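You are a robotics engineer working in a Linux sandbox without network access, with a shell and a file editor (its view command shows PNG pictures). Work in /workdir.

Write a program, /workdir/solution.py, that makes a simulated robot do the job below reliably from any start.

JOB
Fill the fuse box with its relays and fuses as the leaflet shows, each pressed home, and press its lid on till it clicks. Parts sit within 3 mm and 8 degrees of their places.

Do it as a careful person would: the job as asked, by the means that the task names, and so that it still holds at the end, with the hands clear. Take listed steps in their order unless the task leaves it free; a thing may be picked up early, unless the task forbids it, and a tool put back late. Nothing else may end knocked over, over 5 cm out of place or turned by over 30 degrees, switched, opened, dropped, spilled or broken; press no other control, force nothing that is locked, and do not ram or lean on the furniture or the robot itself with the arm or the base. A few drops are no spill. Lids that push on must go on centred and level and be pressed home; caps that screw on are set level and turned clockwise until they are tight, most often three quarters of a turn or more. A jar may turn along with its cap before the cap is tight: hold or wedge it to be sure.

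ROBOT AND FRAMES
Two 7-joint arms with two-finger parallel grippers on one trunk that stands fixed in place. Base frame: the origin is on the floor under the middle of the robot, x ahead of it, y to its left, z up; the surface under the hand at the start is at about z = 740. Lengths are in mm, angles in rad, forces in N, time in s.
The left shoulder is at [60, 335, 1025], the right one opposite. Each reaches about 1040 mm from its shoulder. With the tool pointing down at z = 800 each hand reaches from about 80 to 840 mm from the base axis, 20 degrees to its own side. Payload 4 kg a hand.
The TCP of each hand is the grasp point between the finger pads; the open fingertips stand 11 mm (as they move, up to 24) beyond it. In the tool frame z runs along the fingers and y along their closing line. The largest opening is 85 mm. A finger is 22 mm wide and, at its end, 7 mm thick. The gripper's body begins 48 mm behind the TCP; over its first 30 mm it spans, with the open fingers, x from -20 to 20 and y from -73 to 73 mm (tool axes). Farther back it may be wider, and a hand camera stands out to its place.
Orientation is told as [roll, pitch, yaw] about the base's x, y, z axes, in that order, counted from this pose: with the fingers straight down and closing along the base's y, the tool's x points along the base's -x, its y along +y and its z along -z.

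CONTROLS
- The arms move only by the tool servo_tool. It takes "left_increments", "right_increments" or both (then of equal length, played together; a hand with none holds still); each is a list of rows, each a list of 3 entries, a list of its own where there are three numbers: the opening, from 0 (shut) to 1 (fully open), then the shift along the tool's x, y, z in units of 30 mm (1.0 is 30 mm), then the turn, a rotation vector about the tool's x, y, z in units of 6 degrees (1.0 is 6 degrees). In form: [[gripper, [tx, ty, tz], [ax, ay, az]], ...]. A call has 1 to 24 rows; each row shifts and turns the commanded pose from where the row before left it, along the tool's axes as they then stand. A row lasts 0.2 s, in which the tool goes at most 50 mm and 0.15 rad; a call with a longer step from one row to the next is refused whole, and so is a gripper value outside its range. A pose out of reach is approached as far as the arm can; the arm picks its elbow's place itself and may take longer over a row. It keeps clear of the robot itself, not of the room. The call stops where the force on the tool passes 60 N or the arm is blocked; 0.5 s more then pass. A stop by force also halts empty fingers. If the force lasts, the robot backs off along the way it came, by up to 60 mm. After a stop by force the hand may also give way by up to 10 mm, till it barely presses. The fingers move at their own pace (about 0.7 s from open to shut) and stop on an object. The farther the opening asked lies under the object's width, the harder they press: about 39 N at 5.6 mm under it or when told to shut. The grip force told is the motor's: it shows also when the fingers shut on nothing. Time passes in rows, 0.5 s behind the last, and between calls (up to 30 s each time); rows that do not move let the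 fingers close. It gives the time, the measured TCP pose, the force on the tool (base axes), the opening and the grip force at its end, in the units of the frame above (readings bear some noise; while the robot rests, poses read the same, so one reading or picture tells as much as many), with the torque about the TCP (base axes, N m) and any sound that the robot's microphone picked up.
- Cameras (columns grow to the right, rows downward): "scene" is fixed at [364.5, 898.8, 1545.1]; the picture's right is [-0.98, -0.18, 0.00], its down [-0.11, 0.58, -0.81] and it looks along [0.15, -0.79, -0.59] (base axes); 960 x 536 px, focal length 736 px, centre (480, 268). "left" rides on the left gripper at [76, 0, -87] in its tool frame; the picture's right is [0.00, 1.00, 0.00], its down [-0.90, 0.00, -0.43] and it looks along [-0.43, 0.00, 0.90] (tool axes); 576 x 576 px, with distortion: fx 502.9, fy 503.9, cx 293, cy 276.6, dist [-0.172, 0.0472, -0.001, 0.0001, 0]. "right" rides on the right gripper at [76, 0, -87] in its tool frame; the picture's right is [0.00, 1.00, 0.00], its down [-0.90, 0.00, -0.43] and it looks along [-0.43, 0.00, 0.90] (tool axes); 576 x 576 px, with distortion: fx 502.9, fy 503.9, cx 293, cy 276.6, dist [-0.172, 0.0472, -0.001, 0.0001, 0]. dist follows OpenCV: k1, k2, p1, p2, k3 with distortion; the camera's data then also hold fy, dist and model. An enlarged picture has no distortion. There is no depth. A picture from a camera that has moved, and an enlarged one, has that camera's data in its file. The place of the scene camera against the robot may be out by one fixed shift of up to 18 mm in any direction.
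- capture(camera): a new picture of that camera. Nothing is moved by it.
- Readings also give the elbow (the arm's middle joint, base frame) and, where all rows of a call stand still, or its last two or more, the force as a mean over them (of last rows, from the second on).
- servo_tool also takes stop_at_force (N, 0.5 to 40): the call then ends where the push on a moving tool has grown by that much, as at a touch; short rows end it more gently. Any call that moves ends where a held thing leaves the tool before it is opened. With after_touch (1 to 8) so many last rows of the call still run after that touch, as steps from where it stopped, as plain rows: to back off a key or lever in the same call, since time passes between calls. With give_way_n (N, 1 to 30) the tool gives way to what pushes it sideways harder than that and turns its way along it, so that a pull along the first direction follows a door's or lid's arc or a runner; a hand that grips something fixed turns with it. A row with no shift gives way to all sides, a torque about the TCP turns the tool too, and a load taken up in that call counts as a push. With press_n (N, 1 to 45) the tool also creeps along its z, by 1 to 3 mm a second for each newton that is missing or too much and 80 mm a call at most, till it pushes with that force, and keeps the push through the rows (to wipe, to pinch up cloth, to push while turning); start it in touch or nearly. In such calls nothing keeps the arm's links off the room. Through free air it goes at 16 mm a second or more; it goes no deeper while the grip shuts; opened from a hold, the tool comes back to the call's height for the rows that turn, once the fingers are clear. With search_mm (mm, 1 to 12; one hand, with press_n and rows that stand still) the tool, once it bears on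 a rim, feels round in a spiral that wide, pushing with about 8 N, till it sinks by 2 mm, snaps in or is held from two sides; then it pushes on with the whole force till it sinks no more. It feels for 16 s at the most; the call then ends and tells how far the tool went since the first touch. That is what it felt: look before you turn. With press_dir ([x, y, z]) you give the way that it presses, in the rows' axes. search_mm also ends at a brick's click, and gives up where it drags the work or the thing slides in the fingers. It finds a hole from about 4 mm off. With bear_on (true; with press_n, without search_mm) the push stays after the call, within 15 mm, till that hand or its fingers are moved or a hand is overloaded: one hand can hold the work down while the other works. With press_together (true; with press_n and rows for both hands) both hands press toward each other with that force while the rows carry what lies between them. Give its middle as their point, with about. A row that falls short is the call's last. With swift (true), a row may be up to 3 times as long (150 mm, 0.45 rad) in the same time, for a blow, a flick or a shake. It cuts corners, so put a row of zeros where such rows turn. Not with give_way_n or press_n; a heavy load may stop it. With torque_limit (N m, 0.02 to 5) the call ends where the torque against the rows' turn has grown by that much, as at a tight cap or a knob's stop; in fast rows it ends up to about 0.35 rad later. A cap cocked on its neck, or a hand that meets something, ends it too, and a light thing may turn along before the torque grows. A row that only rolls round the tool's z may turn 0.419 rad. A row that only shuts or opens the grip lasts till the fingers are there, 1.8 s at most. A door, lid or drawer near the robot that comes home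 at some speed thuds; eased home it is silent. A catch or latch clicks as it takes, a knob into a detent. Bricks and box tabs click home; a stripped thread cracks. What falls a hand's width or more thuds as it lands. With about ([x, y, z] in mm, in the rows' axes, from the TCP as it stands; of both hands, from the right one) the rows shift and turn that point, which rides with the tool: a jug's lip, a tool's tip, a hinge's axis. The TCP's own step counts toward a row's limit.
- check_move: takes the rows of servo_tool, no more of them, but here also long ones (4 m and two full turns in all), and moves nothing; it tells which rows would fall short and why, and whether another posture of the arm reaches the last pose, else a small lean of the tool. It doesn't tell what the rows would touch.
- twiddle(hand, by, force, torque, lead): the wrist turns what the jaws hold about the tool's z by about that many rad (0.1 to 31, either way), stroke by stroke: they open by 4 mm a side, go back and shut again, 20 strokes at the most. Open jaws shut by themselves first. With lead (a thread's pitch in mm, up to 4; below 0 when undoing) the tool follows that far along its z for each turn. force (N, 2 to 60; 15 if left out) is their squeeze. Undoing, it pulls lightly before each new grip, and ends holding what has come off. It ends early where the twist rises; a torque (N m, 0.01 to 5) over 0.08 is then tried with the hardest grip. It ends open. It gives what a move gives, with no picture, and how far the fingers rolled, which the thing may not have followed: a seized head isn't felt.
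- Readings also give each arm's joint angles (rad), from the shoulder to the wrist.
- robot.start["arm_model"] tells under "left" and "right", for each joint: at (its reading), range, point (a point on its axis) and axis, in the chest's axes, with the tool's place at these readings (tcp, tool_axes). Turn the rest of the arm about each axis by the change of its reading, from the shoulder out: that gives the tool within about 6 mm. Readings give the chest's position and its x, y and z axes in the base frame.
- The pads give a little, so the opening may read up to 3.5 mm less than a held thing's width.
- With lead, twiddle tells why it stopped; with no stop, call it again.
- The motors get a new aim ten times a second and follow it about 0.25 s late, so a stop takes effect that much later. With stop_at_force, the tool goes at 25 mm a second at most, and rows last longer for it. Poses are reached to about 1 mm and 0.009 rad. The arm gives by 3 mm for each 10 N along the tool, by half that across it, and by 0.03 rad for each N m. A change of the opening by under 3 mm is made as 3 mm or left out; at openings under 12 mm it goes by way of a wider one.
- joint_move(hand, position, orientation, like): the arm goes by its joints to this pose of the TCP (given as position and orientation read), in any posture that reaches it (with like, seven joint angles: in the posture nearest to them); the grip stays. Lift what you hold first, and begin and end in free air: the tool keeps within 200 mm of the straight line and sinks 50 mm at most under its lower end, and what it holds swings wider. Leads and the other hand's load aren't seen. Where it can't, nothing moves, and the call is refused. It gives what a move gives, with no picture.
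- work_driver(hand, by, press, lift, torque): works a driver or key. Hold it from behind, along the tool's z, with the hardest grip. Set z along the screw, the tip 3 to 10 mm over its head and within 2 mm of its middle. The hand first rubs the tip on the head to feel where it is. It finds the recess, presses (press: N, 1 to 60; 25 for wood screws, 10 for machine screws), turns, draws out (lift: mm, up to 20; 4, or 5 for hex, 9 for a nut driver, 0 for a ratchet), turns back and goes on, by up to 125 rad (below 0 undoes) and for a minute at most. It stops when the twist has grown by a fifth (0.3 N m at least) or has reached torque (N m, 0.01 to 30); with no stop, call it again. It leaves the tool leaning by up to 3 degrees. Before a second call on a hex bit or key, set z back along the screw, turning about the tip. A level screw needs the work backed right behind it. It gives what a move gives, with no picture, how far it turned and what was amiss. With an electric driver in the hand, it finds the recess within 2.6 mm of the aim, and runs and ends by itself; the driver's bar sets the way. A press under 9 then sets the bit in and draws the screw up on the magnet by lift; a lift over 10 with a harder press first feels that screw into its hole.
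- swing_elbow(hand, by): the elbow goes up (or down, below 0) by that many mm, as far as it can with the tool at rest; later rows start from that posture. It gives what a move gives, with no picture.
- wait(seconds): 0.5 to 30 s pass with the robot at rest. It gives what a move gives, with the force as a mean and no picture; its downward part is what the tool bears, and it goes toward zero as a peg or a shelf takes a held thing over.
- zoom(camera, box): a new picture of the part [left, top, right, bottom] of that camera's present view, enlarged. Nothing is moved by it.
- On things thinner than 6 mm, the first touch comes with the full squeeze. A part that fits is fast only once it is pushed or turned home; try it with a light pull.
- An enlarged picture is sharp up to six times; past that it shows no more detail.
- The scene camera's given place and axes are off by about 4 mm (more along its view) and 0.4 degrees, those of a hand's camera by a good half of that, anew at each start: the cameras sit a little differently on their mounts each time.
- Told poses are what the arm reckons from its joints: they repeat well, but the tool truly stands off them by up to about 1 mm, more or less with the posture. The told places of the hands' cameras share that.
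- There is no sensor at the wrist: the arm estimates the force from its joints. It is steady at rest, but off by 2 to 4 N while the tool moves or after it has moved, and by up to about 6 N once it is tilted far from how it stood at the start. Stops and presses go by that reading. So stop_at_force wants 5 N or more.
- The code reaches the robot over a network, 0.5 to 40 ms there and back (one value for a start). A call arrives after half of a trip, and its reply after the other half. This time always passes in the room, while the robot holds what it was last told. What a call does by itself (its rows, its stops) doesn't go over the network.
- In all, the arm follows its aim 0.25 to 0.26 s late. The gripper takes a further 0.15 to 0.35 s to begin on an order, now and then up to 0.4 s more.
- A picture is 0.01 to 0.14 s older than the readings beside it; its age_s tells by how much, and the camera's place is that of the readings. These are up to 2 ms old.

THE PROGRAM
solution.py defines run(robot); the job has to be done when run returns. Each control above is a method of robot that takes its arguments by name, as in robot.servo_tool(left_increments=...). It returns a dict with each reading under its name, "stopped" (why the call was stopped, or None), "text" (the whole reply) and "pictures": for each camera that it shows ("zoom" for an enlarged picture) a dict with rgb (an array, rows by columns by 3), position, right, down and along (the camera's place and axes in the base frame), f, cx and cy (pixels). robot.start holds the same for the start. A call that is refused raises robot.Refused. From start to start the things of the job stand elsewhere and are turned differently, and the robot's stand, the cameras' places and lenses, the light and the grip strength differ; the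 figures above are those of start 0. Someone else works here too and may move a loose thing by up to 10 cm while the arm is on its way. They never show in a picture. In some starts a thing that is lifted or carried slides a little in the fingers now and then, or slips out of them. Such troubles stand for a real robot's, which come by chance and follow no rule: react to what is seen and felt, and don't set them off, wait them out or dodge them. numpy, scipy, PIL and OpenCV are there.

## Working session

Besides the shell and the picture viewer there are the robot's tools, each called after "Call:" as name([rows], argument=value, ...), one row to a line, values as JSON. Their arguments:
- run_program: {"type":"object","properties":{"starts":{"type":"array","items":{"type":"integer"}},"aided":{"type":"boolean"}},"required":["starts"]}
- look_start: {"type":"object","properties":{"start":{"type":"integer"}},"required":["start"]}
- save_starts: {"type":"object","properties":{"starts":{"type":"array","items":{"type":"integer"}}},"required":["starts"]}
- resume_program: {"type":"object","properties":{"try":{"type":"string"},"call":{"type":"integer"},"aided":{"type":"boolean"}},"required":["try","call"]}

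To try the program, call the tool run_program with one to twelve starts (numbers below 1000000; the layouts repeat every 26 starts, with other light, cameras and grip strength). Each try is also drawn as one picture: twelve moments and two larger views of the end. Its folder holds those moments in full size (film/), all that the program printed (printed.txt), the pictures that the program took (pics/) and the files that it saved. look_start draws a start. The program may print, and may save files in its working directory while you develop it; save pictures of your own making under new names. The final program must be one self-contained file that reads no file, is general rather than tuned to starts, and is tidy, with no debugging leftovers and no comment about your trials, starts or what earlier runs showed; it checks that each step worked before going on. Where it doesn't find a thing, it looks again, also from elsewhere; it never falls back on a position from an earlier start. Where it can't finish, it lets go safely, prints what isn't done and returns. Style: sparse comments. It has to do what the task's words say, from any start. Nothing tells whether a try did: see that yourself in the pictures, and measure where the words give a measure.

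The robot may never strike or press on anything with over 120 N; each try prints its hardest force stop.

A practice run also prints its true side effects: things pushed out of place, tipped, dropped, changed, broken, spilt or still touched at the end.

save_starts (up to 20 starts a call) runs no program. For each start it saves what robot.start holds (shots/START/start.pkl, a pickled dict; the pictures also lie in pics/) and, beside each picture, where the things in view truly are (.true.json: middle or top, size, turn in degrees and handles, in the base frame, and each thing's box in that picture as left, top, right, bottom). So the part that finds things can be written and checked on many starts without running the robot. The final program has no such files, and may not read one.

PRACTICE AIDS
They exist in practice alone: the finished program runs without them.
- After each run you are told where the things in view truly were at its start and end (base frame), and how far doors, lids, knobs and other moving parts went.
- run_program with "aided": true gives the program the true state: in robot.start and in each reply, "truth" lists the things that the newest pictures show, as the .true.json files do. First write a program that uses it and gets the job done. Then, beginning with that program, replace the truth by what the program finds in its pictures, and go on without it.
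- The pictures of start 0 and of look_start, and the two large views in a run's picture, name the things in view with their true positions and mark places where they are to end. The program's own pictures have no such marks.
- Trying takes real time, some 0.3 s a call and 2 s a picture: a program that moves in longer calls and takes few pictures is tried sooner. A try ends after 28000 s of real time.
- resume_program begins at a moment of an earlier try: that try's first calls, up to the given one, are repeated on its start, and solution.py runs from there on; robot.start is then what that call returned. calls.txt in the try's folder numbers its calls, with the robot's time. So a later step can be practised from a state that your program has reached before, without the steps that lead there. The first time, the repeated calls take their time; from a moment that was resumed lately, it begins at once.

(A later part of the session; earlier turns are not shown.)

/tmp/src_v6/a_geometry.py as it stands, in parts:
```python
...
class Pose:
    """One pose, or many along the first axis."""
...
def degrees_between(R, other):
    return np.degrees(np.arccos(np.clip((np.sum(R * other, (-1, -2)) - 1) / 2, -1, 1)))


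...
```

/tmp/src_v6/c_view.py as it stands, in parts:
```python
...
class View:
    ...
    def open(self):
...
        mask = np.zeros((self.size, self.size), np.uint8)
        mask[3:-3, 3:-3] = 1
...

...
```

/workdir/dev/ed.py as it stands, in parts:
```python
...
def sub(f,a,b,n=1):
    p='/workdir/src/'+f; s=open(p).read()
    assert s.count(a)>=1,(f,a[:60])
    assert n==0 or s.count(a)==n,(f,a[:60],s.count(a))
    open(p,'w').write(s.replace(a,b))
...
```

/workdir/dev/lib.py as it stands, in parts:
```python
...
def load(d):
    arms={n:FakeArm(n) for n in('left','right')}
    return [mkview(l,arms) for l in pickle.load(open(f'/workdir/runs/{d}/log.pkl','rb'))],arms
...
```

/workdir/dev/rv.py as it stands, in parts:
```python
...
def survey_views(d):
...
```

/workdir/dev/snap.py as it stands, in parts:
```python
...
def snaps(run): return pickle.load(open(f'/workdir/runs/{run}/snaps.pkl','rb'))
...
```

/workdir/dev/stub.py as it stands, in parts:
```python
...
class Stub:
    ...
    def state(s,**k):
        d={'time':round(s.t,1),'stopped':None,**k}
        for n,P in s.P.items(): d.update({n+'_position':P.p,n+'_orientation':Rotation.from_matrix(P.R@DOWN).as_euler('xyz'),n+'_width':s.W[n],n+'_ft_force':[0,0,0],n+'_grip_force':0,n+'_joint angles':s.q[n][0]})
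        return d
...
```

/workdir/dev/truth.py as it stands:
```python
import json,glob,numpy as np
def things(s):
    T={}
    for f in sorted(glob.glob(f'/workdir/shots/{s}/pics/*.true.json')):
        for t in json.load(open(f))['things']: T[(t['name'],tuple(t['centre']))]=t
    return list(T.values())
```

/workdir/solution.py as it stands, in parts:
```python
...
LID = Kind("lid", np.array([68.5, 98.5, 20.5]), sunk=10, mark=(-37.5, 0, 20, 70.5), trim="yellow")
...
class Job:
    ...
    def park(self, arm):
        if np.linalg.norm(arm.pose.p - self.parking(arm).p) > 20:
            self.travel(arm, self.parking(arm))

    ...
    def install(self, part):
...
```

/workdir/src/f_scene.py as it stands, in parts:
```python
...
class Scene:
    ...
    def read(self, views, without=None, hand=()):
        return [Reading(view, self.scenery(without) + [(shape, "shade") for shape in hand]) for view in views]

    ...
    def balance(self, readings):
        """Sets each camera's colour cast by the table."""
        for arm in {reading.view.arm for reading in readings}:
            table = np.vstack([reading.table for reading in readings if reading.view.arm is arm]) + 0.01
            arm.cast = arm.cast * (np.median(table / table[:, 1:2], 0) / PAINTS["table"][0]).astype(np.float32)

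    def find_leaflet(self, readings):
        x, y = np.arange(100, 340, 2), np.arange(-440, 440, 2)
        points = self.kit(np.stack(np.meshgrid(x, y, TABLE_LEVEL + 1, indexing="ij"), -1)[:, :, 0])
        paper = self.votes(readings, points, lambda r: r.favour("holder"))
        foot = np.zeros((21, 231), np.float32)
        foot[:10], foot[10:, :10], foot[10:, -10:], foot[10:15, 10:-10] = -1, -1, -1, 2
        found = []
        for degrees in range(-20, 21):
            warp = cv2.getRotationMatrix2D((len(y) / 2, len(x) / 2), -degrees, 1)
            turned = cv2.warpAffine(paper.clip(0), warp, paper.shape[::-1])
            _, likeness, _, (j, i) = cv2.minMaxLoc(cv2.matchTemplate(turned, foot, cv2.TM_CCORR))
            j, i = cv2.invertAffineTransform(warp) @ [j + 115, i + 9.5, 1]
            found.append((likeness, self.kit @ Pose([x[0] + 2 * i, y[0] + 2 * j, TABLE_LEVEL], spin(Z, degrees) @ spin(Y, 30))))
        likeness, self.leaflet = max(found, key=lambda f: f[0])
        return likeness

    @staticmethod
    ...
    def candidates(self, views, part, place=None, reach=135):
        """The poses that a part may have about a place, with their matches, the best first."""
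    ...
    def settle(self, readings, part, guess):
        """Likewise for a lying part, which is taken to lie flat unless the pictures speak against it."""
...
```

```bash
cd /workdir; cat src/c_view.py src/d_box.py; diff /tmp/src_v6/f_scene.py src/f_scene.py; cat dev/rv.py dev/t_res.py dev/dbg.py
```

```text
# ---------------------------------------------------------------- pictures

def sample(image, pixels):
    flat = np.asarray(pixels, np.float32).reshape(-1, 2)
    padded = np.resize(flat, (len(flat) // 1024 + 1, 1024, 2))
    values = cv2.remap(image, padded, None, cv2.INTER_LINEAR, borderMode=cv2.BORDER_REPLICATE)
    return values.reshape(-1, *image.shape[2:])[:len(flat)].reshape(*np.shape(pixels)[:-1], *image.shape[2:])


class View:
    def __init__(self, picture, arm):
        self.arm, self.rgb = arm, picture["rgb"]
        self.f, self.centre = picture["f"], np.array([picture["cx"], picture["cy"]]) - 0.5
        self.size = self.rgb.shape[0]
        self.tool = arm.pose
        self.hand = [b.at(self.tool) for b in fingers(arm.width) + [PALM]]
        self.place()

    def place(self):
        self.camera = self.tool @ CAMERA @ Pose(self.arm.mount_error[:3], turn(self.arm.mount_error[3:]))

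    @cached_property
    def open(self):
        """The part of the picture that the hand itself leaves free."""
        mask = np.zeros((self.size, self.size), np.uint8)
        mask[3:-3, 3:-3] = 1
        return mask * (1 - self.cover([b.grown(1) for b in self.hand]))

    def cover(self, blocks):
        mask = np.zeros((self.size, self.size), np.uint8)
        for b in blocks:
            pixels = np.clip(self.project(b.corners()), -3e4, 3e4)
            cv2.fillConvexPoly(mask, cv2.convexHull(np.round(pixels * 8).astype(np.int32)), 1, shift=3)
        return mask

    def project(self, points):
        v = (points - self.camera.p) @ self.camera.R
        return self.centre + self.f * v[..., :2] / np.maximum(v[..., 2:], 1e-3)

    def rays(self, pixels):
        xy = (np.asarray(pixels, float) - self.centre) / self.f
        return unit(np.concatenate([xy, np.ones_like(xy[..., :1])], -1) @ self.camera.R.T)

    def window(self, shape):
        """The rectangle of the picture that a block may cover, and the rays through it."""
        corners = shape.corners()
        pixels = self.project(corners)
        if ((corners - self.camera.p) @ self.camera.R[:, 2]).min() < 1:
            pixels = np.array([[0, 0], [self.size, self.size]])
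        (left, top), (right, bottom) = (np.clip(ends, 0, self.size).astype(int) for ends in (pixels.min(0), pixels.max(0) + 2))
        return np.s_[top:bottom, left:right], self.rays(np.mgrid[left:right, top:bottom].T)

    def on_level(self, pixels, height):
        rays = self.rays(pixels)
        return self.camera.p + rays * (height - self.camera.p[2]) / np.minimum(rays[..., 2:], -1e-3)

    def scale(self, point):
        """Pixels to the millimetre at a point."""
        return self.f / np.maximum((point - self.camera.p) @ self.camera.R[:, 2], 1)

    def shows(self, points, screens=()):
        return (sample(self.open, self.project(points)) > 0) & ~hidden(self.camera.p, points, screens)

    def edges(self, points, along, reach, bright=None):
        """Seeks edges within reach (mm) of points: gives each one's pixel, way across and contrast."""
        pixels = self.project(points)
        way = unit(self.project(points + 0.1 * along) - pixels)
        across = way[:, ::-1] * [-1, 1]
        span = max(2.0, reach * self.scale(points.mean(0)))
        steps = np.linspace(-span - 1, span + 1, 2 * int(min(span * 1.5, 24)) + 5)
        line = pixels[:, None] + across[:, None] * steps[:, None]
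        tones = np.sqrt(cv2.GaussianBlur(self.rgb.astype(np.float32), (0, 0), 0.8) + 10)
        profile = np.mean([sample(tones, line + k * way[:, None]) for k in (-1.5, 0, 1.5)], 0)
        slope = profile[:, 2:] - profile[:, :-2]
        if bright is None:
            slope = np.linalg.norm(slope, axis=-1)
        else:
            sense = np.sign(np.sum((self.project(points + 0.1 * bright) - pixels) * across, -1))
            slope = np.maximum(slope.max(-1) * (sense[:, None] > 0), -slope.min(-1) * (sense[:, None] < 0)).clip(0)
        steps, rows = steps[1:-1], np.arange(len(points))
        peaks = slope[:, 1:-1] * (slope[:, 1:-1] >= np.maximum(slope[:, :-2], slope[:, 2:]))
        best = 1 + np.argmax(np.sqrt(peaks) * np.exp(-0.5 * (steps[1:-1] / span) ** 2), 1)
        a, b, c = (slope[rows, best + k] for k in (-1, 0, 1))
        offset = steps[best] + (steps[1] - steps[0]) * np.clip(0.5 * (a - c) / np.minimum(a - 2 * b + c, -1e-6), -1, 1)
        return pixels + across * offset[:, None], way, peaks[rows, best - 1]

    def planes(self, pixels, way):
        return unit(np.cross(self.rays(pixels), self.rays(pixels + way)))


def view_pose(target, azimuth, incline, distance, roll=0.0):
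    """The tool pose whose camera faces the target, which shows above the fingers."""
    ray = spin(Z, azimuth) @ spin(Y, -incline) @ -Z
    R = frame(ray, spin(Z, azimuth) @ Y) @ spin(Z, roll) @ spin(X, -7)
    return Pose(target - distance * ray, R) @ CAMERA.inverse()


def solve(jacobian, misses, weights, prior_misses, prior_spread):
    """One weighted least-squares step with a Gaussian prior."""
    stiffness = np.diag(1 / np.square(prior_spread)) if np.ndim(prior_spread) == 1 else np.linalg.inv(prior_spread)
    weighted = jacobian.T * weights
    return -np.linalg.solve(weighted @ jacobian + stiffness, weighted @ misses + stiffness @ prior_misses)


def gap_between(pose, other):
    return np.r_[pose.p - other.p, turn_of(pose.R @ other.R.T)]


# ---------------------------------------------------------------- the kit

# Kit frame: the middle of the fuse box's top, x to the rear. Rectangles are given by middle and size.
BOX_TOP, HOLDER_LEVEL, BOARD_LEVEL, TABLE_LEVEL = 784.0, -19.0, -36.0, -44.0
MARKS = ([(-60.5, y, 3.5, 14) for y in range(-75, 76, 25)] + [(-13, y, 1.8, 12) for y in (-76, 76)]
         + [(27.5, y, 1.8, 22) for y in (-66, -22, 22, 66)])
POCKETS = ([(64.3, y, 24, 20) for y in (168, 218, 268, 318)] + [(6.25, y, 10, 30) for y in (248, 286, 324)]
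           + [(6.25, y, 20, 10.5) for y in (166, 206)])
SMALL_POCKETS = [(-51.7, y, 20, 6) for y in range(160, 329, 28)]
BOARD = block((-104, 115), (-352.5, 352.5), (TABLE_LEVEL, BOARD_LEVEL))
BOARD_LABEL = block((-101.5, -89.5), (241, 346), (BOARD_LEVEL - 1, BOARD_LEVEL + 0.1))
HOLDER = block((-74, 88.5), (145, 345), (BOARD_LEVEL, HOLDER_LEVEL))
FUSE_BOX = [block((-65, 65), (-95, 95), (-10, 0)), block((-69, 69), (-99, 99), (BOARD_LEVEL, -10))]
FITTINGS = ([block((53 * i, 76 * i), (84 * j, 107 * j), (BOARD_LEVEL, -28)) for i in (-1, 1) for j in (-1, 1)]
            + [block((69, 82), (-38, -24), (-27, -13))])


def outline(rectangles, level=0.0, pitch=1.5, bright=1):
    """Points on the edges of flat rectangles, with the way along each edge and the way to its bright side."""
    rows = []
    for x, y, dx, dy in rectangles:
        for inward, along, depth, length in ((X, Y, dx, dy), (Y, X, dy, dx)):
            count = int((length - 1.5) / pitch) + 1
            for side, s in itertools.product((-1, 1), (np.arange(count) - (count - 1) / 2) * pitch):
                rows.append([[x, y, level] + along * s - side * inward * depth / 2, along, side * bright * inward])
    return np.array(rows).transpose(1, 0, 2)


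MARK_EDGES = outline(MARKS)
HOLDER_EDGES = np.hstack([outline(POCKETS, HOLDER_LEVEL, 4, -1),
                          outline([(*HOLDER.pose.p[:2], *2 * HOLDER.half[:2])], HOLDER_LEVEL, 6)])


def flatten(view, pose, x, y):
    """The picture laid out on the xy plane of a pose, and where it is in sight."""
    points = pose(np.stack(np.meshgrid(x, y, 0, indexing="ij"), -1)[:, :, 0])
    pixels = view.project(points)
    return sample(view.rgb, pixels).astype(np.float32), sample(view.open, pixels) > 0


def mark_pattern(x, y):
    pattern = np.zeros((len(x), len(y)), np.float32)
    for mx, my, dx, dy in MARKS:
        pattern += np.outer(np.clip(dx / 2 + 0.5 - np.abs(x - mx), 0, 1), np.clip(dy / 2 + 0.5 - np.abs(y - my), 0, 1))
    return cv2.GaussianBlur(pattern, (0, 0), 1)


def match_box(view, guess, reach, turns=(0,), depths=(0,)):
    """Slides the pattern of marks over the picture: gives the likeness and the pose."""
    pattern = mark_pattern(np.arange(-64, 65), np.arange(-92, 93))
    found = []
    for degrees, depth in itertools.product(turns, depths):
        pose = Pose(guess.p + depth * unit(guess.p - view.camera.p), guess.R @ spin(Z, degrees))
        image, seen = flatten(view, pose, np.arange(-64 - reach, 65 + reach), np.arange(-92 - reach, 93 + reach))
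        light = image.max(-1)
        light = np.where(seen, light, np.percentile(light, 25)).astype(np.float32)
        light = cv2.morphologyEx(light, cv2.MORPH_OPEN, np.ones((1, 9)))
        _, likeness, _, (j, i) = cv2.minMaxLoc(cv2.matchTemplate(light, pattern, cv2.TM_CCOEFF_NORMED))
        found.append((likeness, pose @ Pose([i - reach, j - reach, 0])))
    return max(found, key=lambda f: f[0])


def sight(view, pose, edges, reach, screens=()):
    """The points of these edges that show clearly, and the planes (camera frame) in which they are seen."""
    points, along, bright = edges[:, view.shows(pose(edges[0]), screens)]
    if len(points) < 12:
        return np.zeros((0, 3)), np.zeros((0, 3))
    pixels, way, contrast = view.edges(pose(points), along @ pose.R.T, reach, bright @ pose.R.T)
    clear = contrast > 0.4 * np.median(contrast) + 0.2
    return points[clear], view.planes(pixels[clear], way[clear]) @ view.camera.R


def fit_edges(views, edges, guess, spread, reaches, screens=()):
    """The pose near the guess that puts the edges where the pictures show them, and the share that agrees."""
    pose = guess
    for reach in reaches:
        sightings = [sight(view, pose, edges, reach, screens) for view in views]
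        points = np.vstack([s[0] for s in sightings])
        planes = np.vstack([s[1] @ view.camera.R.T for s, view in zip(sightings, views)])
        eyes = np.repeat([view.camera.p for view in views], [len(s[0]) for s in sightings], 0)
        for _ in range(3):
            world = pose(points)
            misses = np.sum(planes * (world - eyes), -1)
            weights = 4 / (1 + (misses / (0.3 * reach)) ** 2)
            pose = pose.nudged(solve(np.c_[planes, np.cross(world - pose.p, planes)], misses, weights,
                                     gap_between(pose, guess), spread))
    return pose, np.sum(np.abs(misses) < 0.5 * reach) / edges.shape[1]


def calibrate(views, kit):
    """Finds the kit and how each camera sits on its mount from pictures of the marks and the holder."""
    edges = np.hstack([MARK_EDGES, HOLDER_EDGES])
    seen = {}
    for view in views:
        if view.shows(kit(MARK_EDGES[0])).mean() > 0.5 and angle(view.camera.p - kit.p, Z) < 52:
            guess = match_box(view, kit, 14, (-0.7, 0, 0.7), range(-8, 9, 2))[1]
            pose, share = fit_edges([view], MARK_EDGES, guess, np.r_[3, 3, 3, [0.02] * 3], (1.6, 1.2, 0.8))
            if share > 0.4:
                seen[view] = sight(view, pose, MARK_EDGES, 0.6)
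    arms = sorted({view.arm for view in views}, key=lambda arm: arm.name)
    if any(sum(view.arm is arm for view in seen) < 2 for arm in arms):
        raise Trouble("the marks on the fuse box are not clear enough")
    level = Pose(kit.p, frame(Z, kit.R[:, 0]))
    spread = np.r_[50, 50, 0.25, 2e-4, 2e-4, 1, [1.4, 1.4, 3.5, 0.003, 0.003, 0.003] * len(arms)]
    for reach in (9, 9, 3, 2, 1.5, 1, 1):
        rows, misses, weights = [], [], []
        for view in views:
            points, planes = seen.get(view, (np.zeros((0, 3)),) * 2)
            if reach < 9:
                more = sight(view, kit, edges if reach < 2 else HOLDER_EDGES, reach, [b.at(kit) for b in FUSE_BOX])
                points, planes = more if reach < 2 else (np.vstack([points, more[0]]), np.vstack([planes, more[1]]))
            world, planes, first = kit(points), planes @ view.camera.R.T, 6 + 6 * arms.index(view.arm)
            row = np.zeros((len(points), len(spread)))
            row[:, :6] = np.c_[planes, np.cross(world - kit.p, planes)]
            row[:, first:first + 6] = -np.c_[planes @ view.camera.R, np.cross(world - view.camera.p, planes) @ view.camera.R]
            rows.append(row)
            misses.append(np.sum(planes * (world - view.camera.p), -1))
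            weights.append(60 / (100 + len(points)) / (1 + (misses[-1] / (0.6 * reach)) ** 2))
        mounts = [arm.mount_error for arm in arms]
        step = solve(np.vstack(rows), np.concatenate(misses), np.concatenate(weights),
                     np.concatenate([gap_between(kit, level)] + mounts), spread)
        kit = kit.nudged(step[:6])
        for k, arm in enumerate(arms):
            arm.mount_error = arm.mount_error + step[6 + 6 * k:12 + 6 * k]
        for view in views:
            view.place()
    DEBUG("calibration", kit.p, turn_of(kit.R) * 1e3, [(a.name[0], a.mount_error * [1, 1, 1, 1e3, 1e3, 1e3]) for a in arms], np.array([np.median(abs(m)) for m in misses if len(m)]))
    return kit
67c67,68
<         shapes = [(shape.at(self.kit), paint) for shape, paint in fixed] + [(shape.at(self.box), "black") for shape in FUSE_BOX]
---
>         shapes = [(shape.at(self.kit), paint) for shape, paint in fixed]
>         shapes += [(shape.at(self.box), "plain" if without is self.lid else "black") for shape in FUSE_BOX]
79,80c80,82
<         shapes = [b.grown(2 if other is self.lid else 0.4)
<                   for other in self.parts + [self.lid] if other.pose and other is not part for b in other.blocks()]
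---
>         """The things that may be taken for the part in a picture; none is as large as the lid."""
>         others = [] if part is self.lid else [other for other in self.parts + [self.lid] if other.pose and other is not part]
>         shapes = [b.grown(2 if other is self.lid else 0.4) for other in others for b in other.blocks()]
100c102
<         for pose, match in self.candidates(views, self.lid):
---
>         for pose, match in self.candidates(views, self.lid)[:1]:
187,189c189,192
<             return self.fit_lid(readings)
<         points = self.grid(*(self.kit.inverse()(place)[:2, None] + [-reach, reach]))
<         spots = self.likely_places(readings, points, self.sights(readings, points), part)
---
>             spots = [self.dark_patch(readings)] + ([] if place is None else [np.r_[place[:2], z] for z in (770, 810)])
>         else:
>             points = self.grid(*(self.kit.inverse()(place)[:2, None] + [-reach, reach]))
>             spots = self.likely_places(readings, points, self.sights(readings, points), part)
194,195c197,198
<     def fit_lid(self, readings):
<         """Finds the lid as a large dark patch, then fits its body and its label."""
---
>     def dark_patch(self, readings):
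>         """Where the pictures show most black beside the fuse box."""
199,210c202,203
<         dark = self.votes(readings, points, lambda r: np.minimum(r.favour("black"), 1 - r.view.cover(others)))
<         place = points[np.unravel_index(cv2.blur(dark, (30, 30)).argmax(), dark.shape)] - Z * LID.half[2]
<         evidence = Evidence(readings, self.lid, place, 1.0, others)
<         if evidence.count < 2:
<             return []
<         R = spin(Z, self.rng.uniform(0, 360, 3000))
<         score = partial(evidence.score, trim=True, penalty=lambda p, R: 0.01 * (np.abs(p[:, 2] - place[2]) + angle(R[..., 2], Z)))
<         p, R = evolve(score, place + self.rng.normal(0, [20, 20, 0], (len(R), 3)), R,
<                       [(keep, 5 * s, 0.04 * s) for keep, s in ((30, 1), (20, 1), (10, 0.7), (6, 0.5), (3, 0.3), (1, 0.2))], self.rng)
<         pose = Pose(p[0], R[0])
<         match = evidence.match(pose)
<         return [(pose, match)] if match > 0.35 else []
---
>         dark = self.votes(readings, points, lambda r: r.favour("black") * (1 - r.view.cover(others)))
>         return points[np.unravel_index(cv2.blur(dark, (30, 30)).argmax(), dark.shape)] - Z * LID.half[2]
exec(open('/workdir/dev/lib.py').read())
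import re,os
cv2.setNumThreads(1)
def survey_views(d):
    calls=pickle.load(open(f'/workdir/runs/{d}/calls.pkl','rb')); arms={n:FakeArm(n) for n in('left','right')}; vs=[]
    for f in sorted(glob.glob(f'/workdir/runs/{d}/pics/*zoom*.png'),key=lambda f:int(os.path.basename(f).split('_')[0])):
        n=int(os.path.basename(f).split('_')[0]); j=json.load(open(f[:-3]+'json'))
        if j['f']>700: break
        tp=lambda st,a:Pose(st[a.name+'_position'],Rotation.from_euler('xyz',st[a.name+'_orientation']).as_matrix()@DOWN)
        st,a=min(((c['st'],a) for c in calls if c['n']<130 for a in arms.values()),key=lambda q:np.linalg.norm((tp(*q)@CAMERA).p-j['position']))
        a.pose=Pose(st[a.name+'_position'],Rotation.from_euler('xyz',st[a.name+'_orientation']).as_matrix()@DOWN); a.width=st[a.name+'_width']
        vs.append(View(dict(j,rgb=cv2.imread(f)[...,::-1].copy()),a)); vs[-1].off=np.linalg.norm(vs[-1].camera.p-j['position'])
    s=pickle.load(open(f'/workdir/runs/{d}/snaps.pkl','rb'))[0]
    for n,a in arms.items(): a.mount_error=s['arms'][n][0]
    for v in vs: v.place()
    return vs[1:],arms,Pose(*s['kit'])
def run(robot):
    global OUT; OUT=open('debug.txt','w')
    st0=pickle.load(open('/workdir/shots/2/start.pkl','rb'))
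    robot.start=dict(robot.start); robot.start.setdefault('arm_model',st0['arm_model'])
    job=Job(robot); s=pickle.load(open('/workdir/runs/028_start28/snaps.pkl','rb'))[-1]
    kit,P=Pose(*s['kit']),Pose(*s['pose']); arm=job.rig.right; rows=[]
    if P.R[2,2]<0: P=P@Pose([0,0,0],spin(X,180))
    R=min([frame(-Z,k*P.R[:,1-AXIS]) for k in(1,-1)],key=lambda R:degrees_between(R,arm.pose.R))
    def snap(tag):
        c=arm.pose(Z*24); v=arm.look(c,24); im=dbg_crop(v,c,23,260,[],[]); cv2.putText(im,tag+f" w{arm.width}",(2,14),0,.5,(255,0,0),1); rows.append(im); say(tag)
    def say(tag):
        DEBUG('   T',tag,'w',arm.width,'g',arm.read('grip_force'),'at',arm.pose.p-final.p,'F',arm.read('ft_force'),'M',arm.read('torque'),(job.rig.state['stopped'] or '')[:70])
    final=Pose(P.p+Z*(6.15-BITE),R).back(tip_reach(2*SMALL.half[AXIS])); foot=P.p-Z*6.15
    arm.opening=2*SMALL.half[AXIS]+11; arm.move(final+Z*25); arm.move(final,step=4,stop_at_force=8); arm.grip(SHUT); snap('shut')
    test(arm,final,foot,snap,say,kit)
    rows+=[rows[0]*0]*(-len(rows)%6)
    cv2.imwrite('stuck.jpg',np.vstack([np.hstack(rows[i:i+6]) for i in range(0,len(rows),6)])[...,::-1])


import pickle, time, sys
np.set_printoptions(precision=2, suppress=True, linewidth=220, legacy='1.25')
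OUT = None
def DEBUG(*a):
    print(*a, file=OUT or sys.stdout, flush=True)
SNAPS, CROPS, JOB = [], [], None
EDGES = [(i, j) for i in range(8) for j in range(i) if bin(i ^ j).count('1') == 1]
def dbg_crop(v, c, r, size, blocks, cols):
    px = v.project(c); k = size / (2 * r * v.scale(c)); off = (px + .5) * k - size / 2
    src = cv2.GaussianBlur(v.rgb, (0, 0), 0.4 / k) if k < .7 else v.rgb
    im = cv2.warpAffine(src, np.array([[k, 0, k * .5 - .5 - off[0]], [0, k, k * .5 - .5 - off[1]]]), (size, size))
    im = ((im / 255) ** 0.8 * 255).astype(np.uint8)
    for b, col in zip(blocks, cols):
        q = (v.project(b.corners()) + .5) * k - .5 - off
        for i, j in EDGES: cv2.line(im, tuple((q[i] * 16).astype(int)), tuple((q[j] * 16).astype(int)), col, 1, cv2.LINE_AA, 4)
    return im
def SHOW(tag, readings, part, guess, pose, match, lead):
    R = min((pose.R @ t for t in part.kind.likenesses), key=lambda R: degrees_between(R, guess.R))
    ref = JOB.holder.pose.R if JOB and JOB.holder else np.eye(3)
    DEBUG(f"   #{len(SNAPS)} {tag} shift", (pose.p - guess.p) @ ref, "turn", np.degrees(turn_of(R @ guess.R.T)) @ ref, "flip", int(degrees_between(R, pose.R)), f"match {match:.2f} lead {lead:.3f}")
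    pk = lambda P: P and (P.p, P.R)
    sc = JOB.scene
    SNAPS.append(dict(tag=tag, part=(sc.parts + [sc.lid]).index(part), guess=pk(guess), pose=pk(pose), lead=part.lead, kit=pk(sc.kit), box=pk(sc.box), leaflet=pk(sc.leaflet),
        poses=[pk(p.pose) for p in sc.parts + [sc.lid]], holder=JOB.holder and (JOB.holder.name, pk(JOB.holder.pose), JOB.holder.width),
        arms={a.name: (a.mount_error, a.cast) for a in JOB.arms}, views=[r.view.meta for r in readings]))
    for r in readings:
        blocks = part.blocks(pose)[:1] + ([slab(*part.kind.mark, part.kind.half[2]).at(pose)] if part.kind.mark else [part.blocks(pose)[1]])
        im = dbg_crop(r.view, pose.p, part.kind.radius * 1.15 + part.kind.pin_length * .6, 200, blocks, [(255, 0, 255), (0, 255, 255)])
        cv2.putText(im, f"{len(SNAPS)-1} {tag} {match:.2f}", (2, 12), 0, .45, (255, 255, 0), 1); CROPS.append(im)
def dbg_save():
    pickle.dump(SNAPS, open('snaps.pkl', 'wb'))
    for n in range(0, len(CROPS), 48):
        ims = CROPS[n:n + 48]; ims = ims + [ims[0] * 0] * (-len(ims) % 8)
        cv2.imwrite(f'crops{n // 48}.jpg', np.vstack([np.hstack(ims[i:i + 8]) for i in range(0, len(ims), 8)])[..., ::-1], [1, 92])
```

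```bash
cd /workdir; cat dev/lib.py; ls -t /tmp/*.py | head -5; cat $(ls -t /tmp/*.py | head -1); ls runs | tail -15; cat dev/brief.sh; cat dev/fin.py
```

```text
import glob,sys,pickle,json
import numpy as np
np.set_printoptions(precision=2,suppress=True,linewidth=200)
for f in sorted(glob.glob('/workdir/src/*.py')): exec(compile(open(f).read(),f,'exec'))
sys.path.insert(0,'/workdir/dev')
from truth import things
class Rb: start=pickle.load(open('/workdir/shots/0/start.pkl','rb'))
exec(open('/workdir/dev/dbg.py').read())
def undist(p):
    K=np.array([[p['f'],0,p['cx']-.5],[0,p['fy'],p['cy']-.5],[0,0,1]]); K2=K.copy(); K2[1,1]=p['f']
    q=dict(p); q['rgb']=cv2.undistort(p['rgb'],K,np.array(p['dist']),None,K2); return q
class FakeArm(Arm):
    def __init__(s,name): s.name=name; s.side=1 if name=='left' else -1; s.shoulder=np.array([60.,335*s.side,1025]); s.mount_error=np.zeros(6); s.cast=np.ones(3,np.float32); s.missed=[]
    pose=None; width=85
def mkview(l,arms):
    a=arms[l['arm']]; a.pose=Pose(*l['tool']); a.width=l['width']
    v=View(dict(rgb=l['rgb'],f=l['f'],cx=l['centre'][0]+.5,cy=l['centre'][1]+.5),a); v.tag=l['tag']
    return v
def load(d):
    arms={n:FakeArm(n) for n in('left','right')}
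    return [mkview(l,arms) for l in pickle.load(open(f'/workdir/runs/{d}/log.pkl','rb'))],arms
def sheet(ims,out,cols,size=None):
    ims=[cv2.resize(i,(size,size),interpolation=cv2.INTER_AREA) if size else i for i in ims]
    while len(ims)%cols: ims.append(ims[0]*0)
    cv2.imwrite('/workdir/view/'+out,np.vstack([np.hstack(ims[i:i+cols]) for i in range(0,len(ims),cols)])[...,::-1])
/tmp/a.py
/tmp/e.py
/tmp/final_a.py
/tmp/t1.py
/tmp/sol_027.py
exec(open('/workdir/dev/rv.py').read())
import time
print([len(h.bite) for h in lid_holds()], lid_holds()[0].bite.max(), lid_holds()[1].bite.round(1))
OUT=open('/dev/null','w')
for d in sorted(glob.glob('runs/034_*'))+['runs/027_start30','runs/027_start38']:
    vs,arms,kit=survey_views(d[5:]); sc=Scene(kit); sc.balance(sc.read(vs[::3])); sc.find_leaflet(sc.read(vs)); t=time.time()
    S=pickle.load(open(d+'/snaps.pkl','rb')); old=Pose(*S[0]['poses'][16])
    c=sc.candidates(vs,sc.lid)
    print(d[-2:],[((p.p-old.p).round(1),degrees_between(p.R,old.R).round(1),round(m,2)) for p,m in c],round(time.time()-t,1))
031_start28
032_start28
033_start28
034_start52
034_start53
034_start59
034_start61
034_start67
034_start68
034_start69
034_start70
034_start72
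034_start73
034_start74
034_start75
grep -v -E "^box |^calib|^(cube|slim|large|small) (relay|fuse) \[\(|   now |change posture|  costs " runs/$1/debug.txt | sed -E 's/ +/ /g; s/\[ /[/g; s/ \]/]/g; s/99999+[0-9]//; s/(grasp) off \[[^]]*\] (\[[^]]*\]) \[[^]]*\] F \[[^]]*\] \[[^]]*\]/\1 \2/; s/shift //; s/d?\): it sank and bears again, or is held fro?m?/sank/' | cut -c1-150
import glob,re,ast,subprocess
s=''.join(open(f).read() for f in sorted(glob.glob('/workdir/src/*.py')))
s=''.join(l for l in s.splitlines(True) if not re.match(r'\s*(if not arrived: )?(DEBUG|SHOW)\(',l))
for a,b in [("        before = arm.pose.p - final.p - depth * way\n",""),
 ('reached, force, stopped = arm.pose, arm.read("ft_force"), self.rig.state["stopped"]','reached = arm.pose'),
 ("        pose, match, lead = self.scene.refine(readings, part, part.pose, between_pads(arm.pose, part.pose, 0.6)","        pose, match, _ = self.scene.refine(readings, part, part.pose, between_pads(arm.pose, part.pose, 0.6)")]:
    assert s.count(a)==1,a
    s=s.replace(a,b)
assert 'DEBUG' not in s and 'SHOW' not in s
ast.parse(s); open('/workdir/solution.py','w').write(s)
print(len(s.splitlines()),'lines; longest',max(map(len,s.splitlines())))
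print(subprocess.run('python -m pyflakes /workdir/solution.py',shell=True,capture_output=True,text=True))
```

```bash
cd /workdir; cat > /tmp/a.py <<'E'
exec(open('/workdir/dev/rv.py').read())
import time
OUT=open('/dev/null','w')
for d in sorted(glob.glob('runs/034_*'))+['runs/027_start30','runs/027_start38']:
    vs,arms,kit=survey_views(d[5:]); sc=Scene(kit); sc.balance(sc.read(vs[::3])); sc.find_leaflet(sc.read(vs)); t=time.time()
    S=pickle.load(open(d+'/snaps.pkl','rb')); old=Pose(*S[0]['poses'][16])
    c=sc.candidates(vs,sc.lid); t1=time.time()-t
    p,m,l=sc.settle(sc.read(vs,sc.lid),sc.lid,c[0][0])
    print(d[-2:],[((p.p-old.p).round(1),degrees_between(p.R,old.R).round(1),round(m,2)) for p,m in c+[(p,m)]],round(l,3),round(t1,1),round(time.time()-t,1),flush=True)
E
timeout 570 python /tmp/a.py
```

```text
52 [(array([-1.5,  1.5,  6.5]), 3.8, 0.66), (array([-1.8, -0.5, -0.1]), 1.4, 0.86)] 0.039 1.9 4.5
53 [(array([-2.9, -0.1,  1.3]), 0.2, 0.82), (array([-2.5, -1.3,  0.1]), 0.6, 0.93)] 0.035 1.9 4.5
59 [(array([-1.2,  1.2,  1.8]), 1.4, 0.7), (array([ 0.1, -0.4, -0.1]), 0.5, 0.92)] 0.041 1.7 4.1
61 [(array([-0.8,  6.6,  1.5]), 179.3, 0.61), (array([ 0. , -0.5,  0.1]), 179.8, 0.84)] 0.033 1.7 4.0
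67 [(array([-1.2, -0.2,  2.1]), 0.6, 0.69), (array([-0.2, -0.5,  0.1]), 0.8, 0.85)] 0.041 1.7 3.9
68 [(array([-3.6,  4.1,  7.2]), 6.3, 0.72), (array([-0.2,  0.3,  0.2]), 0.5, 0.92)] 0.029 1.7 3.8
69 [(array([-0.5,  2.4,  1.2]), 0.9, 0.74), (array([ 0.1, -0.3, -0.3]), 0.6, 0.95)] 0.04 1.8 4.3
70 [(array([-2.6,  2.6,  4.5]), 4.2, 0.72), (array([ 0.5,  0.2, -0.4]), 0.5, 0.89)] 0.04 1.8 4.3
72 [(array([-0.7, -0.7, -0.5]), 0.5, 0.77), (array([-0.4, -0.3, -0.3]), 0.3, 0.95)] 0.045 1.7 4.0
73 [(array([-0.6, -0.1,  1.1]), 0.7, 0.69), (array([0.2, 0.1, 0. ]), 0.4, 0.87)] 0.046 1.8 4.4
74 [(array([0.4, 3.8, 0.6]), 1.8, 0.75), (array([ 0.1,  0.5, -0.4]), 2.2, 0.9)] 0.036 1.9 4.1
75 [(array([-0.8,  1.8,  1.5]), 0.6, 0.73), (array([-0.2, -0. , -0.1]), 0.5, 0.85)] 0.042 1.9 4.6
30 [(array([ 0. ,  2.8, 10.4]), 5.7, 0.71), (array([ 1. ,  0.1, -0.4]), 1.0, 0.89)] 0.057 1.9 4.3
38 [(array([0.1, 1. , 0.8]), 0.9, 0.79), (array([ 0.3,  0. , -0.1]), 0.7, 0.76)] 0.036 1.8 4.1
```

```bash
cd /workdir; grep -A8 "^lid" runs/034_start61/debug.txt; grep -A8 "^lid" runs/034_start74/debug.txt; grep -A30 "^lid" runs/034_start70/debug.txt | cut -c1-200; sed -n 1020,1050p runs/034_start70/calls.txt | cut -c1-150
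```

```text
lid t 1714.1
      free 0.67 flat 0.66 [0. 0.] askew 0.0 dz 0.5
   #48 study shift [0.43 0.09 0.51] turn [-0.13 -0.03 -0.13] flip 180 match 0.66 lead 0.076
  pick right 0.1  w 18.0 bite 12.2 spare 5.5 tilt 0.0
   grasp off [ 0.1  -0.39  0.18] [0.12 0.12 0.48] [-0.28  0.05 -0.22] F [-0.8, -1.8, 1.8] [-1.7, -1.3, 1.8] width 17.9 of 18.0 asked 0 grip 27.5 False
  costs [   6.     0.1 1000. ] doubt 0
   lid in hand [-0.55  0.07  0.2 ] [-0.2   2.92  2.83] 0.61
   over [ -0.61  -0.59 -13.93] [-3.7   0.39 -3.34] tilt 1.0 bite 12.8 grip 28.2
   touch 2.1 of 10.0 [-0.1, -2.4, 4.2] False
lid t 1791.4
      free 0.69 flat 0.58 [0.01 0.  ] askew 3.0 dz 0.3
   #45 study shift [ 0.48  1.18 -0.69] turn [-0.19 -0.7   0.29] flip 0 match 0.58 lead 0.085
  pick right 0.1  w 18.0 bite 12.2 spare 5.5 tilt 0.0
   grasp off [0.44 0.15 0.64] [-0.48 -0.78 -0.36] [-0.49 -0.27 -1.06] F [-0.7, -1.0, 1.7] [0.1, -1.4, 0.8] width 18.5 of 18.0 asked 0 grip 35.0 False
  costs [   6.     0.1 1000. ] doubt 0
   lid in hand [-1.27 -2.67  0.92] [ 3.51 13.65  1.75] 0.56
   over [ -0.96   0.25 -14.69] [ 2.18  4.73 -0.4 ] tilt 1.0 bite 11.7 grip 34.8
   touch 3.4 of 10.0 [-0.5, -2.3, 1.1] False
lid t 2182.4
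      free 0.58 flat 0.59 [0. 0.] askew 0.0 dz 0.3
   #62 study shift [0.84 0.39 0.05] turn [ 0.4  -0.04  0.55] flip 0 match 0.59 lead 0.067
  pick right 0.7  w 18.0 bite 13.2 spare 5.5 tilt 15.0
   grasp off [ 0.17 -0.3   0.29] [-0.39  0.01 -1.73] [-0.37  0.28 -2.36] F [1.3, 2.3, 3.0] [0.1, 1.9, 3.6] width 18.0 of 18.0 asked 0 grip 37.1 False
  costs [   6.     0.5 1000. ] doubt 0
   travel stopped right stopped in row 17 (right hand): the held thing left the tool; the commanded pose is now the measured one [ 649.31 -184.95  886.1 ] [ 700.3 -277.2  906.7] [653.29  40.94  85.39 
  TROUBLE the black lid has slipped out of the fingers 2203.0 
      free 0.16 flat 0.16 [0. 0.] askew 0.0 dz -0.2
   #63 study shift [-0.26 -4.05  6.06] turn [-0.12  0.17 -5.77] flip 180 match 0.16 lead 0.000
      free 0.37 flat 0.35 [0. 0.] askew 1.0 dz -0.3
   #64 study shift [0.46 8.66 5.86] turn [ 0.04 -0.04  1.85] flip 180 match 0.35 lead 0.005
      free 0.2 flat 0.19 [0. 0.] askew 0.0 dz -0.5
   #65 study shift [6.4  0.45 6.55] turn [0.32 0.04 0.76] flip 179 match 0.19 lead 0.007
      free 0.3 flat -0.12 [0.18 0.  ] askew 3.0 dz -46.1
   #66 study shift [ 0.11  1.53 35.25] turn [ 0.27 -0.46  2.05] flip 0 match -0.12 lead 0.002
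      free 0.1 flat 0.11 [0.01 0.  ] askew 3.0 dz 2.5
   #67 study shift [10.26  2.01  5.2 ] turn [-0.23  0.7   9.22] flip 179 match 0.11 lead 0.008
  TROUBLE the black lid is not in sight 2631.6 
END 2640.9 cpu 254.948504635 rss 385
1020 2164.4 s servo_tool
1021 2165.9 s servo_tool
1022 2165.9 s zoom
1023 2166.0 s zoom
1024 2167.4 s servo_tool
1025 2168.7 s servo_tool
1026 2171.3 s servo_tool
1027 2179.3 s servo_tool
1028 2180.7 s servo_tool
1029 2182.4 s servo_tool
1030 2186.8 s servo_tool
1031 2186.8 s zoom
1032 2188.9 s servo_tool
1033 2188.9 s zoom
1034 2191.0 s servo_tool
1035 2191.7 s servo_tool
1036 2193.4 s servo_tool
1037 2194.5 s servo_tool
1038 2196.0 s servo_tool
1039 2197.7 s servo_tool
1040 2198.8 s servo_tool
1041 2203.0 s servo_tool
1042 2208.4 s servo_tool
1043 2208.4 s zoom
1044 2213.8 s servo_tool
1045 2217.2 s servo_tool
1046 2217.3 s zoom
1047 2221.0 s servo_tool
1048 2221.0 s zoom
1049 2224.7 s servo_tool
1050 2224.8 s zoom
```

```bash
cd /workdir; python - <<'E'
exec(open('/workdir/dev/ed.py').read())
sub('f_scene',"""        for pose, match in self.candidates(views, self.lid)[:1]:
            self.lid.pose, self.lid.match = pose, match
""","""        for guess, _ in self.candidates(views, self.lid):
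            pose, self.lid.match, _ = self.settle(self.read(views, self.lid), self.lid, guess)
            self.lid.pose = pose if self.lid.match > 0.35 else None
""")
sub('f_scene',"""        likeness, self.leaflet = max(found, key=lambda f: f[0])
        return likeness
""","""        self.leaflet = max(found, key=lambda f: f[0])[1]
""")
E
cat dev/ed.py; grep -n "find_leaflet" src/*; ls runs/034_start70 runs/034_start70/film; tail -c 1500 runs/034_start70/printed.txt
```

```text
import re
def sub(f,a,b,n=1):
    p='/workdir/src/'+f; s=open(p).read()
    assert s.count(a)>=1,(f,a[:60])
    assert n==0 or s.count(a)==n,(f,a[:60],s.count(a))
    open(p,'w').write(s.replace(a,b))
def between(f,a,b,new):
    p='/workdir/src/'+f; s=open(p).read()
    assert s.count(a)==1,(f,a,s.count(a))
    i=s.index(a); j=s.index(b,i+len(a)) if b else len(s)
    open(p,'w').write(s[:i]+new+s[j:])
src/f_scene.py:101:        self.find_leaflet(self.read(views))
src/f_scene.py:112:    def find_leaflet(self, readings):
runs/034_start70:
calls.pkl
calls.txt
crops0.jpg
crops1.jpg
crops2.jpg
debug.txt
film
film.png
pics
printed.txt
snaps.pkl
solution.py

runs/034_start70/film:
00_0s.png
01_49s.png
02_143s.png
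03_243s.png
04_381s.png
05_587s.png
06_905s.png
07_1118s.png
08_1379s.png
09_1709s.png
10_2225s.png
11_2641s.png
Not done: black lidTraceback (most recent call last):
  File "<stdin>", line 2, in <module>
  File "<string>", line 3, in sub
FileNotFoundError: [Errno 2] No such file or directory: '/workdir/src/f_scene'
```

```bash
cd /workdir; python - <<'E'
exec(open('/workdir/dev/ed.py').read())
sub('f_scene.py',"""        for pose, match in self.candidates(views, self.lid)[:1]:
            self.lid.pose, self.lid.match = pose, match
""","""        for guess, _ in self.candidates(views, self.lid):
            pose, self.lid.match, _ = self.settle(self.read(views, self.lid), self.lid, guess)
            self.lid.pose = pose if self.lid.match > 0.35 else None
""")
sub('f_scene.py',"""        likeness, self.leaflet = max(found, key=lambda f: f[0])
        return likeness
""","""        self.leaflet = max(found, key=lambda f: f[0])[1]
""")
E
cat > dev/t_lid.py <<'E'


def _run(robot):
    robot.start = dict(robot.start); robot.start.setdefault('arm_model', pickle.load(open(MODEL, 'rb'))['arm_model'])
    job = Job(robot); s = pickle.load(open(SNAP, 'rb'))[SNAP_N]
    sc = job.scene = Scene(Pose(*s['kit'])); sc.box = Pose(*s['box']); sc.leaflet = Pose(*s['leaflet'])
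    for p, q in zip(sc.parts + [sc.lid], s['poses']): p.pose, p.seated = Pose(*q), p.kind is not LID
    sc.lid.match = 0.8
    for a in job.arms: a.mount_error, a.cast = s['arms'][a.name]
    prepare(job)
    job.install(sc.lid)
    for arm in job.arms: job.park(arm)
    print('seated', sc.lid.seated, job.rig.state['time'])
CAP = 5000
E
ls shots; cat > dev/lidmk.sh <<'E'
cd /workdir; cat src/*.py dev/dbg.py dev/main.py dev/t_lid.py - > solution.py
E
python - <<'E'
import pickle
S=pickle.load(open('/workdir/runs/034_start70/snaps.pkl','rb')); print(len(S)); print(S[62]['part'],S[62]['poses'][16],S[62]['kit'])
E
```

```text
0
1
10
11
12
13
14
15
16
17
18
19
2
20
21
22
23
24
25
3
4
5
6
7
8
9
68
16 (array([ 750.86479671, -429.16474646,  768.9853764 ]), array([[-9.59202459e-01, -2.82719295e-01,  6.64697672e-04],
       [ 2.82716971e-01, -9.59178253e-01,  6.94212728e-03],
       [-1.32510978e-03,  6.84682687e-03,  9.99975682e-01]])) (array([ 648.94276982, -190.08481466,  784.09786175]), array([[ 9.99999360e-01, -1.13140372e-03, -4.20738837e-06],
       [ 1.13140363e-03,  9.99999360e-01, -2.10079759e-05],
       [ 4.23115418e-06,  2.10032022e-05,  1.00000000e+00]]))
```

Call:
save_starts(starts=[70])

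```text
shots/70: start.pkl, pics/000_scene.true.json, pics/000_right.true.json, pics/000_left.true.json
```

```bash
cd /workdir; bash dev/lidmk.sh <<'E'
MODEL, SNAP, SNAP_N = '/workdir/shots/70/start.pkl', '/workdir/runs/034_start70/snaps.pkl', 62
def prepare(job): pass
E
```

```text
(no output)
```

Call:
resume_program(try="034_start70", call=1029)

```text
start 70: the program ran to its end; ended at 2244 s after 34 calls; force stops 0; side effects: none; picture: runs/036_start70/film.png
truly, at the start (base frame, mm): black cube relay middle [807.0, 12.0, 754.0], turned -25.0 degrees; green cube relay middle [776.0, 80.0, 758.0], turned 0.0 degrees; black cube relay middle [791.0, -292.0, 754.0], turned 3.0 degrees; grey cube relay middle [713.0, 78.0, 772.0], turned -90.0 degrees; blue slim relay middle [761.0, 24.0, 756.0], turned 1.0 degrees; brown slim relay middle [758.0, -127.0, 756.0], turned -4.0 degrees; large orange fuse middle [554.0, 110.0, 752.0], turned 30.0 degrees; large red fuse middle [436.0, -68.0, 744.0], turned 136.0 degrees; large green fuse middle [484.0, 90.0, 744.0], turned 111.0 degrees; small red fuse middle [695.0, 180.0, 743.0], turned 142.0 degrees; small blue fuse middle [609.0, 185.0, 743.0], turned 109.0 degrees; small yellow fuse middle [521.0, 183.0, 743.0], turned -130.0 degrees; small white fuse middle [534.0, 157.0, 743.0], turned 94.0 degrees; small red fuse middle [554.0, 37.0, 751.0], turned -105.0 degrees; small purple fuse middle [521.0, -20.0, 743.0], turned -77.0 degrees; small blue fuse middle [567.0, 179.0, 743.0], turned -148.0 degrees
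truly, at the end (base frame, mm): black cube relay middle [693.0, -213.0, 792.0], turned -90.0 degrees; grey cube relay middle [693.0, -256.0, 791.0], turned -91.0 degrees; blue slim relay middle [650.0, -114.0, 791.0], turned -90.0 degrees; large orange fuse middle [650.0, -149.0, 784.0], turned 90.0 degrees; large green fuse middle [650.0, -229.0, 784.0], turned -90.0 degrees; small red fuse middle [611.0, -115.0, 784.0], turned 90.0 degrees; small blue fuse middle [610.0, -140.0, 784.0], turned 90.0 degrees; small yellow fuse middle [611.0, -165.0, 784.0], turned 90.0 degrees; small white fuse middle [611.0, -190.0, 784.0], turned 90.0 degrees; small blue fuse middle [611.0, -265.0, 784.0], turned 90.0 degrees; fuse box lid middle [650.0, -190.0, 802.0], turned -90.0 degrees; return label middle [650.0, 560.0, 815.0], turned -90.0 degrees; label feeder middle [676.0, 560.0, 777.0], turned -90.0 degrees; open fuse box middle [656.0, -190.0, 766.0], turned -90.0 degrees; red tape gun middle [589.0, 710.0, 769.0], turned 0.0 degrees; blue kit board middle [655.0, -190.0, 752.0], turned -90.0 degrees
seated True 2244.2
```

```bash
cd /workdir; cat runs/036_start70/debug.txt; bash dev/lidmk.sh <<'E'
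MODEL, SNAP, SNAP_N = '/workdir/shots/70/start.pkl', '/workdir/runs/034_start70/snaps.pkl', 62
def prepare(job):
    lid = job.scene.lid; lid.lost = True; lid.pose = Pose([700, -277, 870])
E
```

```text
      free 0.85 flat 0.83 [0. 0.] askew 0.0 dz 0.7
   #0 study shift [ 1.24  0.96 -0.53] turn [ 0.4  -0.04  0.26] flip 0 match 0.83 lead 0.076
  pick right 0.6  w 18.0 bite 11.7 spare 5.5 tilt 8.0
   grasp off [0.22 0.52 0.52] [-0.27 -0.95 -0.73] [-0.41 -0.92 -1.01] F [0.2, 0.8, 0.6] [0.1, 0.2, 0.1] width 18.0 of 18.0 asked 0 grip 37.2 False
  costs [   6.     0.2 1003.6] doubt 0
   lid in hand [-0.49  0.75  0.4 ] [1.57 5.56 0.08] 0.64
   over [ -2.37   0.43 -13.92] [-0.49  5.02 -1.56] tilt 8.0 bite 11.1 grip 36.8
   touch 1.7 of 10.0 [1.2, 1.1, 2.7] False
   push 0.2 [-0.21  0.05  0.03] [0.1, 0.9, 2.6] True
   press from 0.2 right False True
   pressed 0.2 [-1.1, 0.8, 5.7] [-0.11  0.07] True
END 2244.2 cpu 3.011570059 rss 203
```

Call:
resume_program(try="034_start70", call=1041)

```text
start 70: the program ran to its end; ended at 2290 s after 47 calls; force stops 0; side effects: none; picture: runs/037_start70/film.png
truly, at the start (base frame, mm): black cube relay middle [807.0, 12.0, 754.0], turned -25.0 degrees; green cube relay middle [776.0, 80.0, 758.0], turned 0.0 degrees; black cube relay middle [791.0, -292.0, 754.0], turned 3.0 degrees; grey cube relay middle [713.0, 78.0, 772.0], turned -90.0 degrees; blue slim relay middle [761.0, 24.0, 756.0], turned 1.0 degrees; brown slim relay middle [758.0, -127.0, 756.0], turned -4.0 degrees; large orange fuse middle [554.0, 110.0, 752.0], turned 30.0 degrees; large red fuse middle [436.0, -68.0, 744.0], turned 136.0 degrees; large green fuse middle [484.0, 90.0, 744.0], turned 111.0 degrees; small red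 fuse middle [695.0, 180.0, 743.0], turned 142.0 degrees; small blue fuse middle [609.0, 185.0, 743.0], turned 109.0 degrees; small yellow fuse middle [521.0, 183.0, 743.0], turned -130.0 degrees; small white fuse middle [534.0, 157.0, 743.0], turned 94.0 degrees; small red fuse middle [554.0, 37.0, 751.0], turned -105.0 degrees; small purple fuse middle [521.0, -20.0, 743.0], turned -77.0 degrees; small blue fuse middle [567.0, 179.0, 743.0], turned -148.0 degrees
truly, at the end (base frame, mm): fuse box lid middle [650.0, -190.0, 802.0], turned -90.0 degrees; return label middle [650.0, 560.0, 815.0], turned -90.0 degrees; label feeder middle [676.0, 560.0, 777.0], turned -90.0 degrees; open fuse box middle [656.0, -190.0, 766.0], turned -90.0 degrees; red tape gun middle [589.0, 710.0, 769.0], turned 0.0 degrees; blue kit board middle [655.0, -190.0, 752.0], turned -90.0 degrees
seated True 2290.3
```

```bash
cd /workdir; cat runs/037_start70/debug.txt
```

```text
    candidates [([753.0, -427.0, 769.0], 0.73), ([700.0, -335.0, 804.0], -0.09), ([717.0, -311.0, 757.0], -0.19)]
      free 0.7 flat 0.7 [0. 0.] askew 0.0 dz 0.7
   #0 study shift [ 0.09 -1.89 -0.99] turn [ 0.   -0.7   0.18] flip 0 match 0.70 lead 0.074
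      free 0.78 flat 0.78 [0. 0.] askew 0.0 dz 0.2
   #1 study shift [ 0.12 -0.2   0.19] turn [ 0.    0.   -0.01] flip 0 match 0.78 lead 0.100
  pick right 0.6  w 18.0 bite 11.7 spare 5.5 tilt 8.0
   grasp off [0.27 0.41 0.36] [ 0.29 -0.41  0.06] [ 0.3   0.03 -0.64] F [-0.1, 0.8, 0.4] [-0.1, -0.6, 1.8] width 18.0 of 18.0 asked 0 grip 36.6 False
  costs [   6.     0.2 1003.6] doubt 0
   lid in hand [-0.26 -0.08  0.42] [-0.95  6.17  5.6 ] 0.59
   over [  2.25  -0.58 -13.94] [-0.05 -6.27  2.94] tilt 8.0 bite 11.7 grip 37.7
   touch 2.6 of 10.0 [0.3, 0.4, 1.4] False
   push 1.2 [ 0.11 -0.1   0.02] [1.0, -1.0, 2.1] True
   press from 0.4 right True True
   pressed 0.3 [-0.2, 1.7, 2.4] [-0.11 -0.06] True
END 2290.3 cpu 5.773164188 rss 228
```

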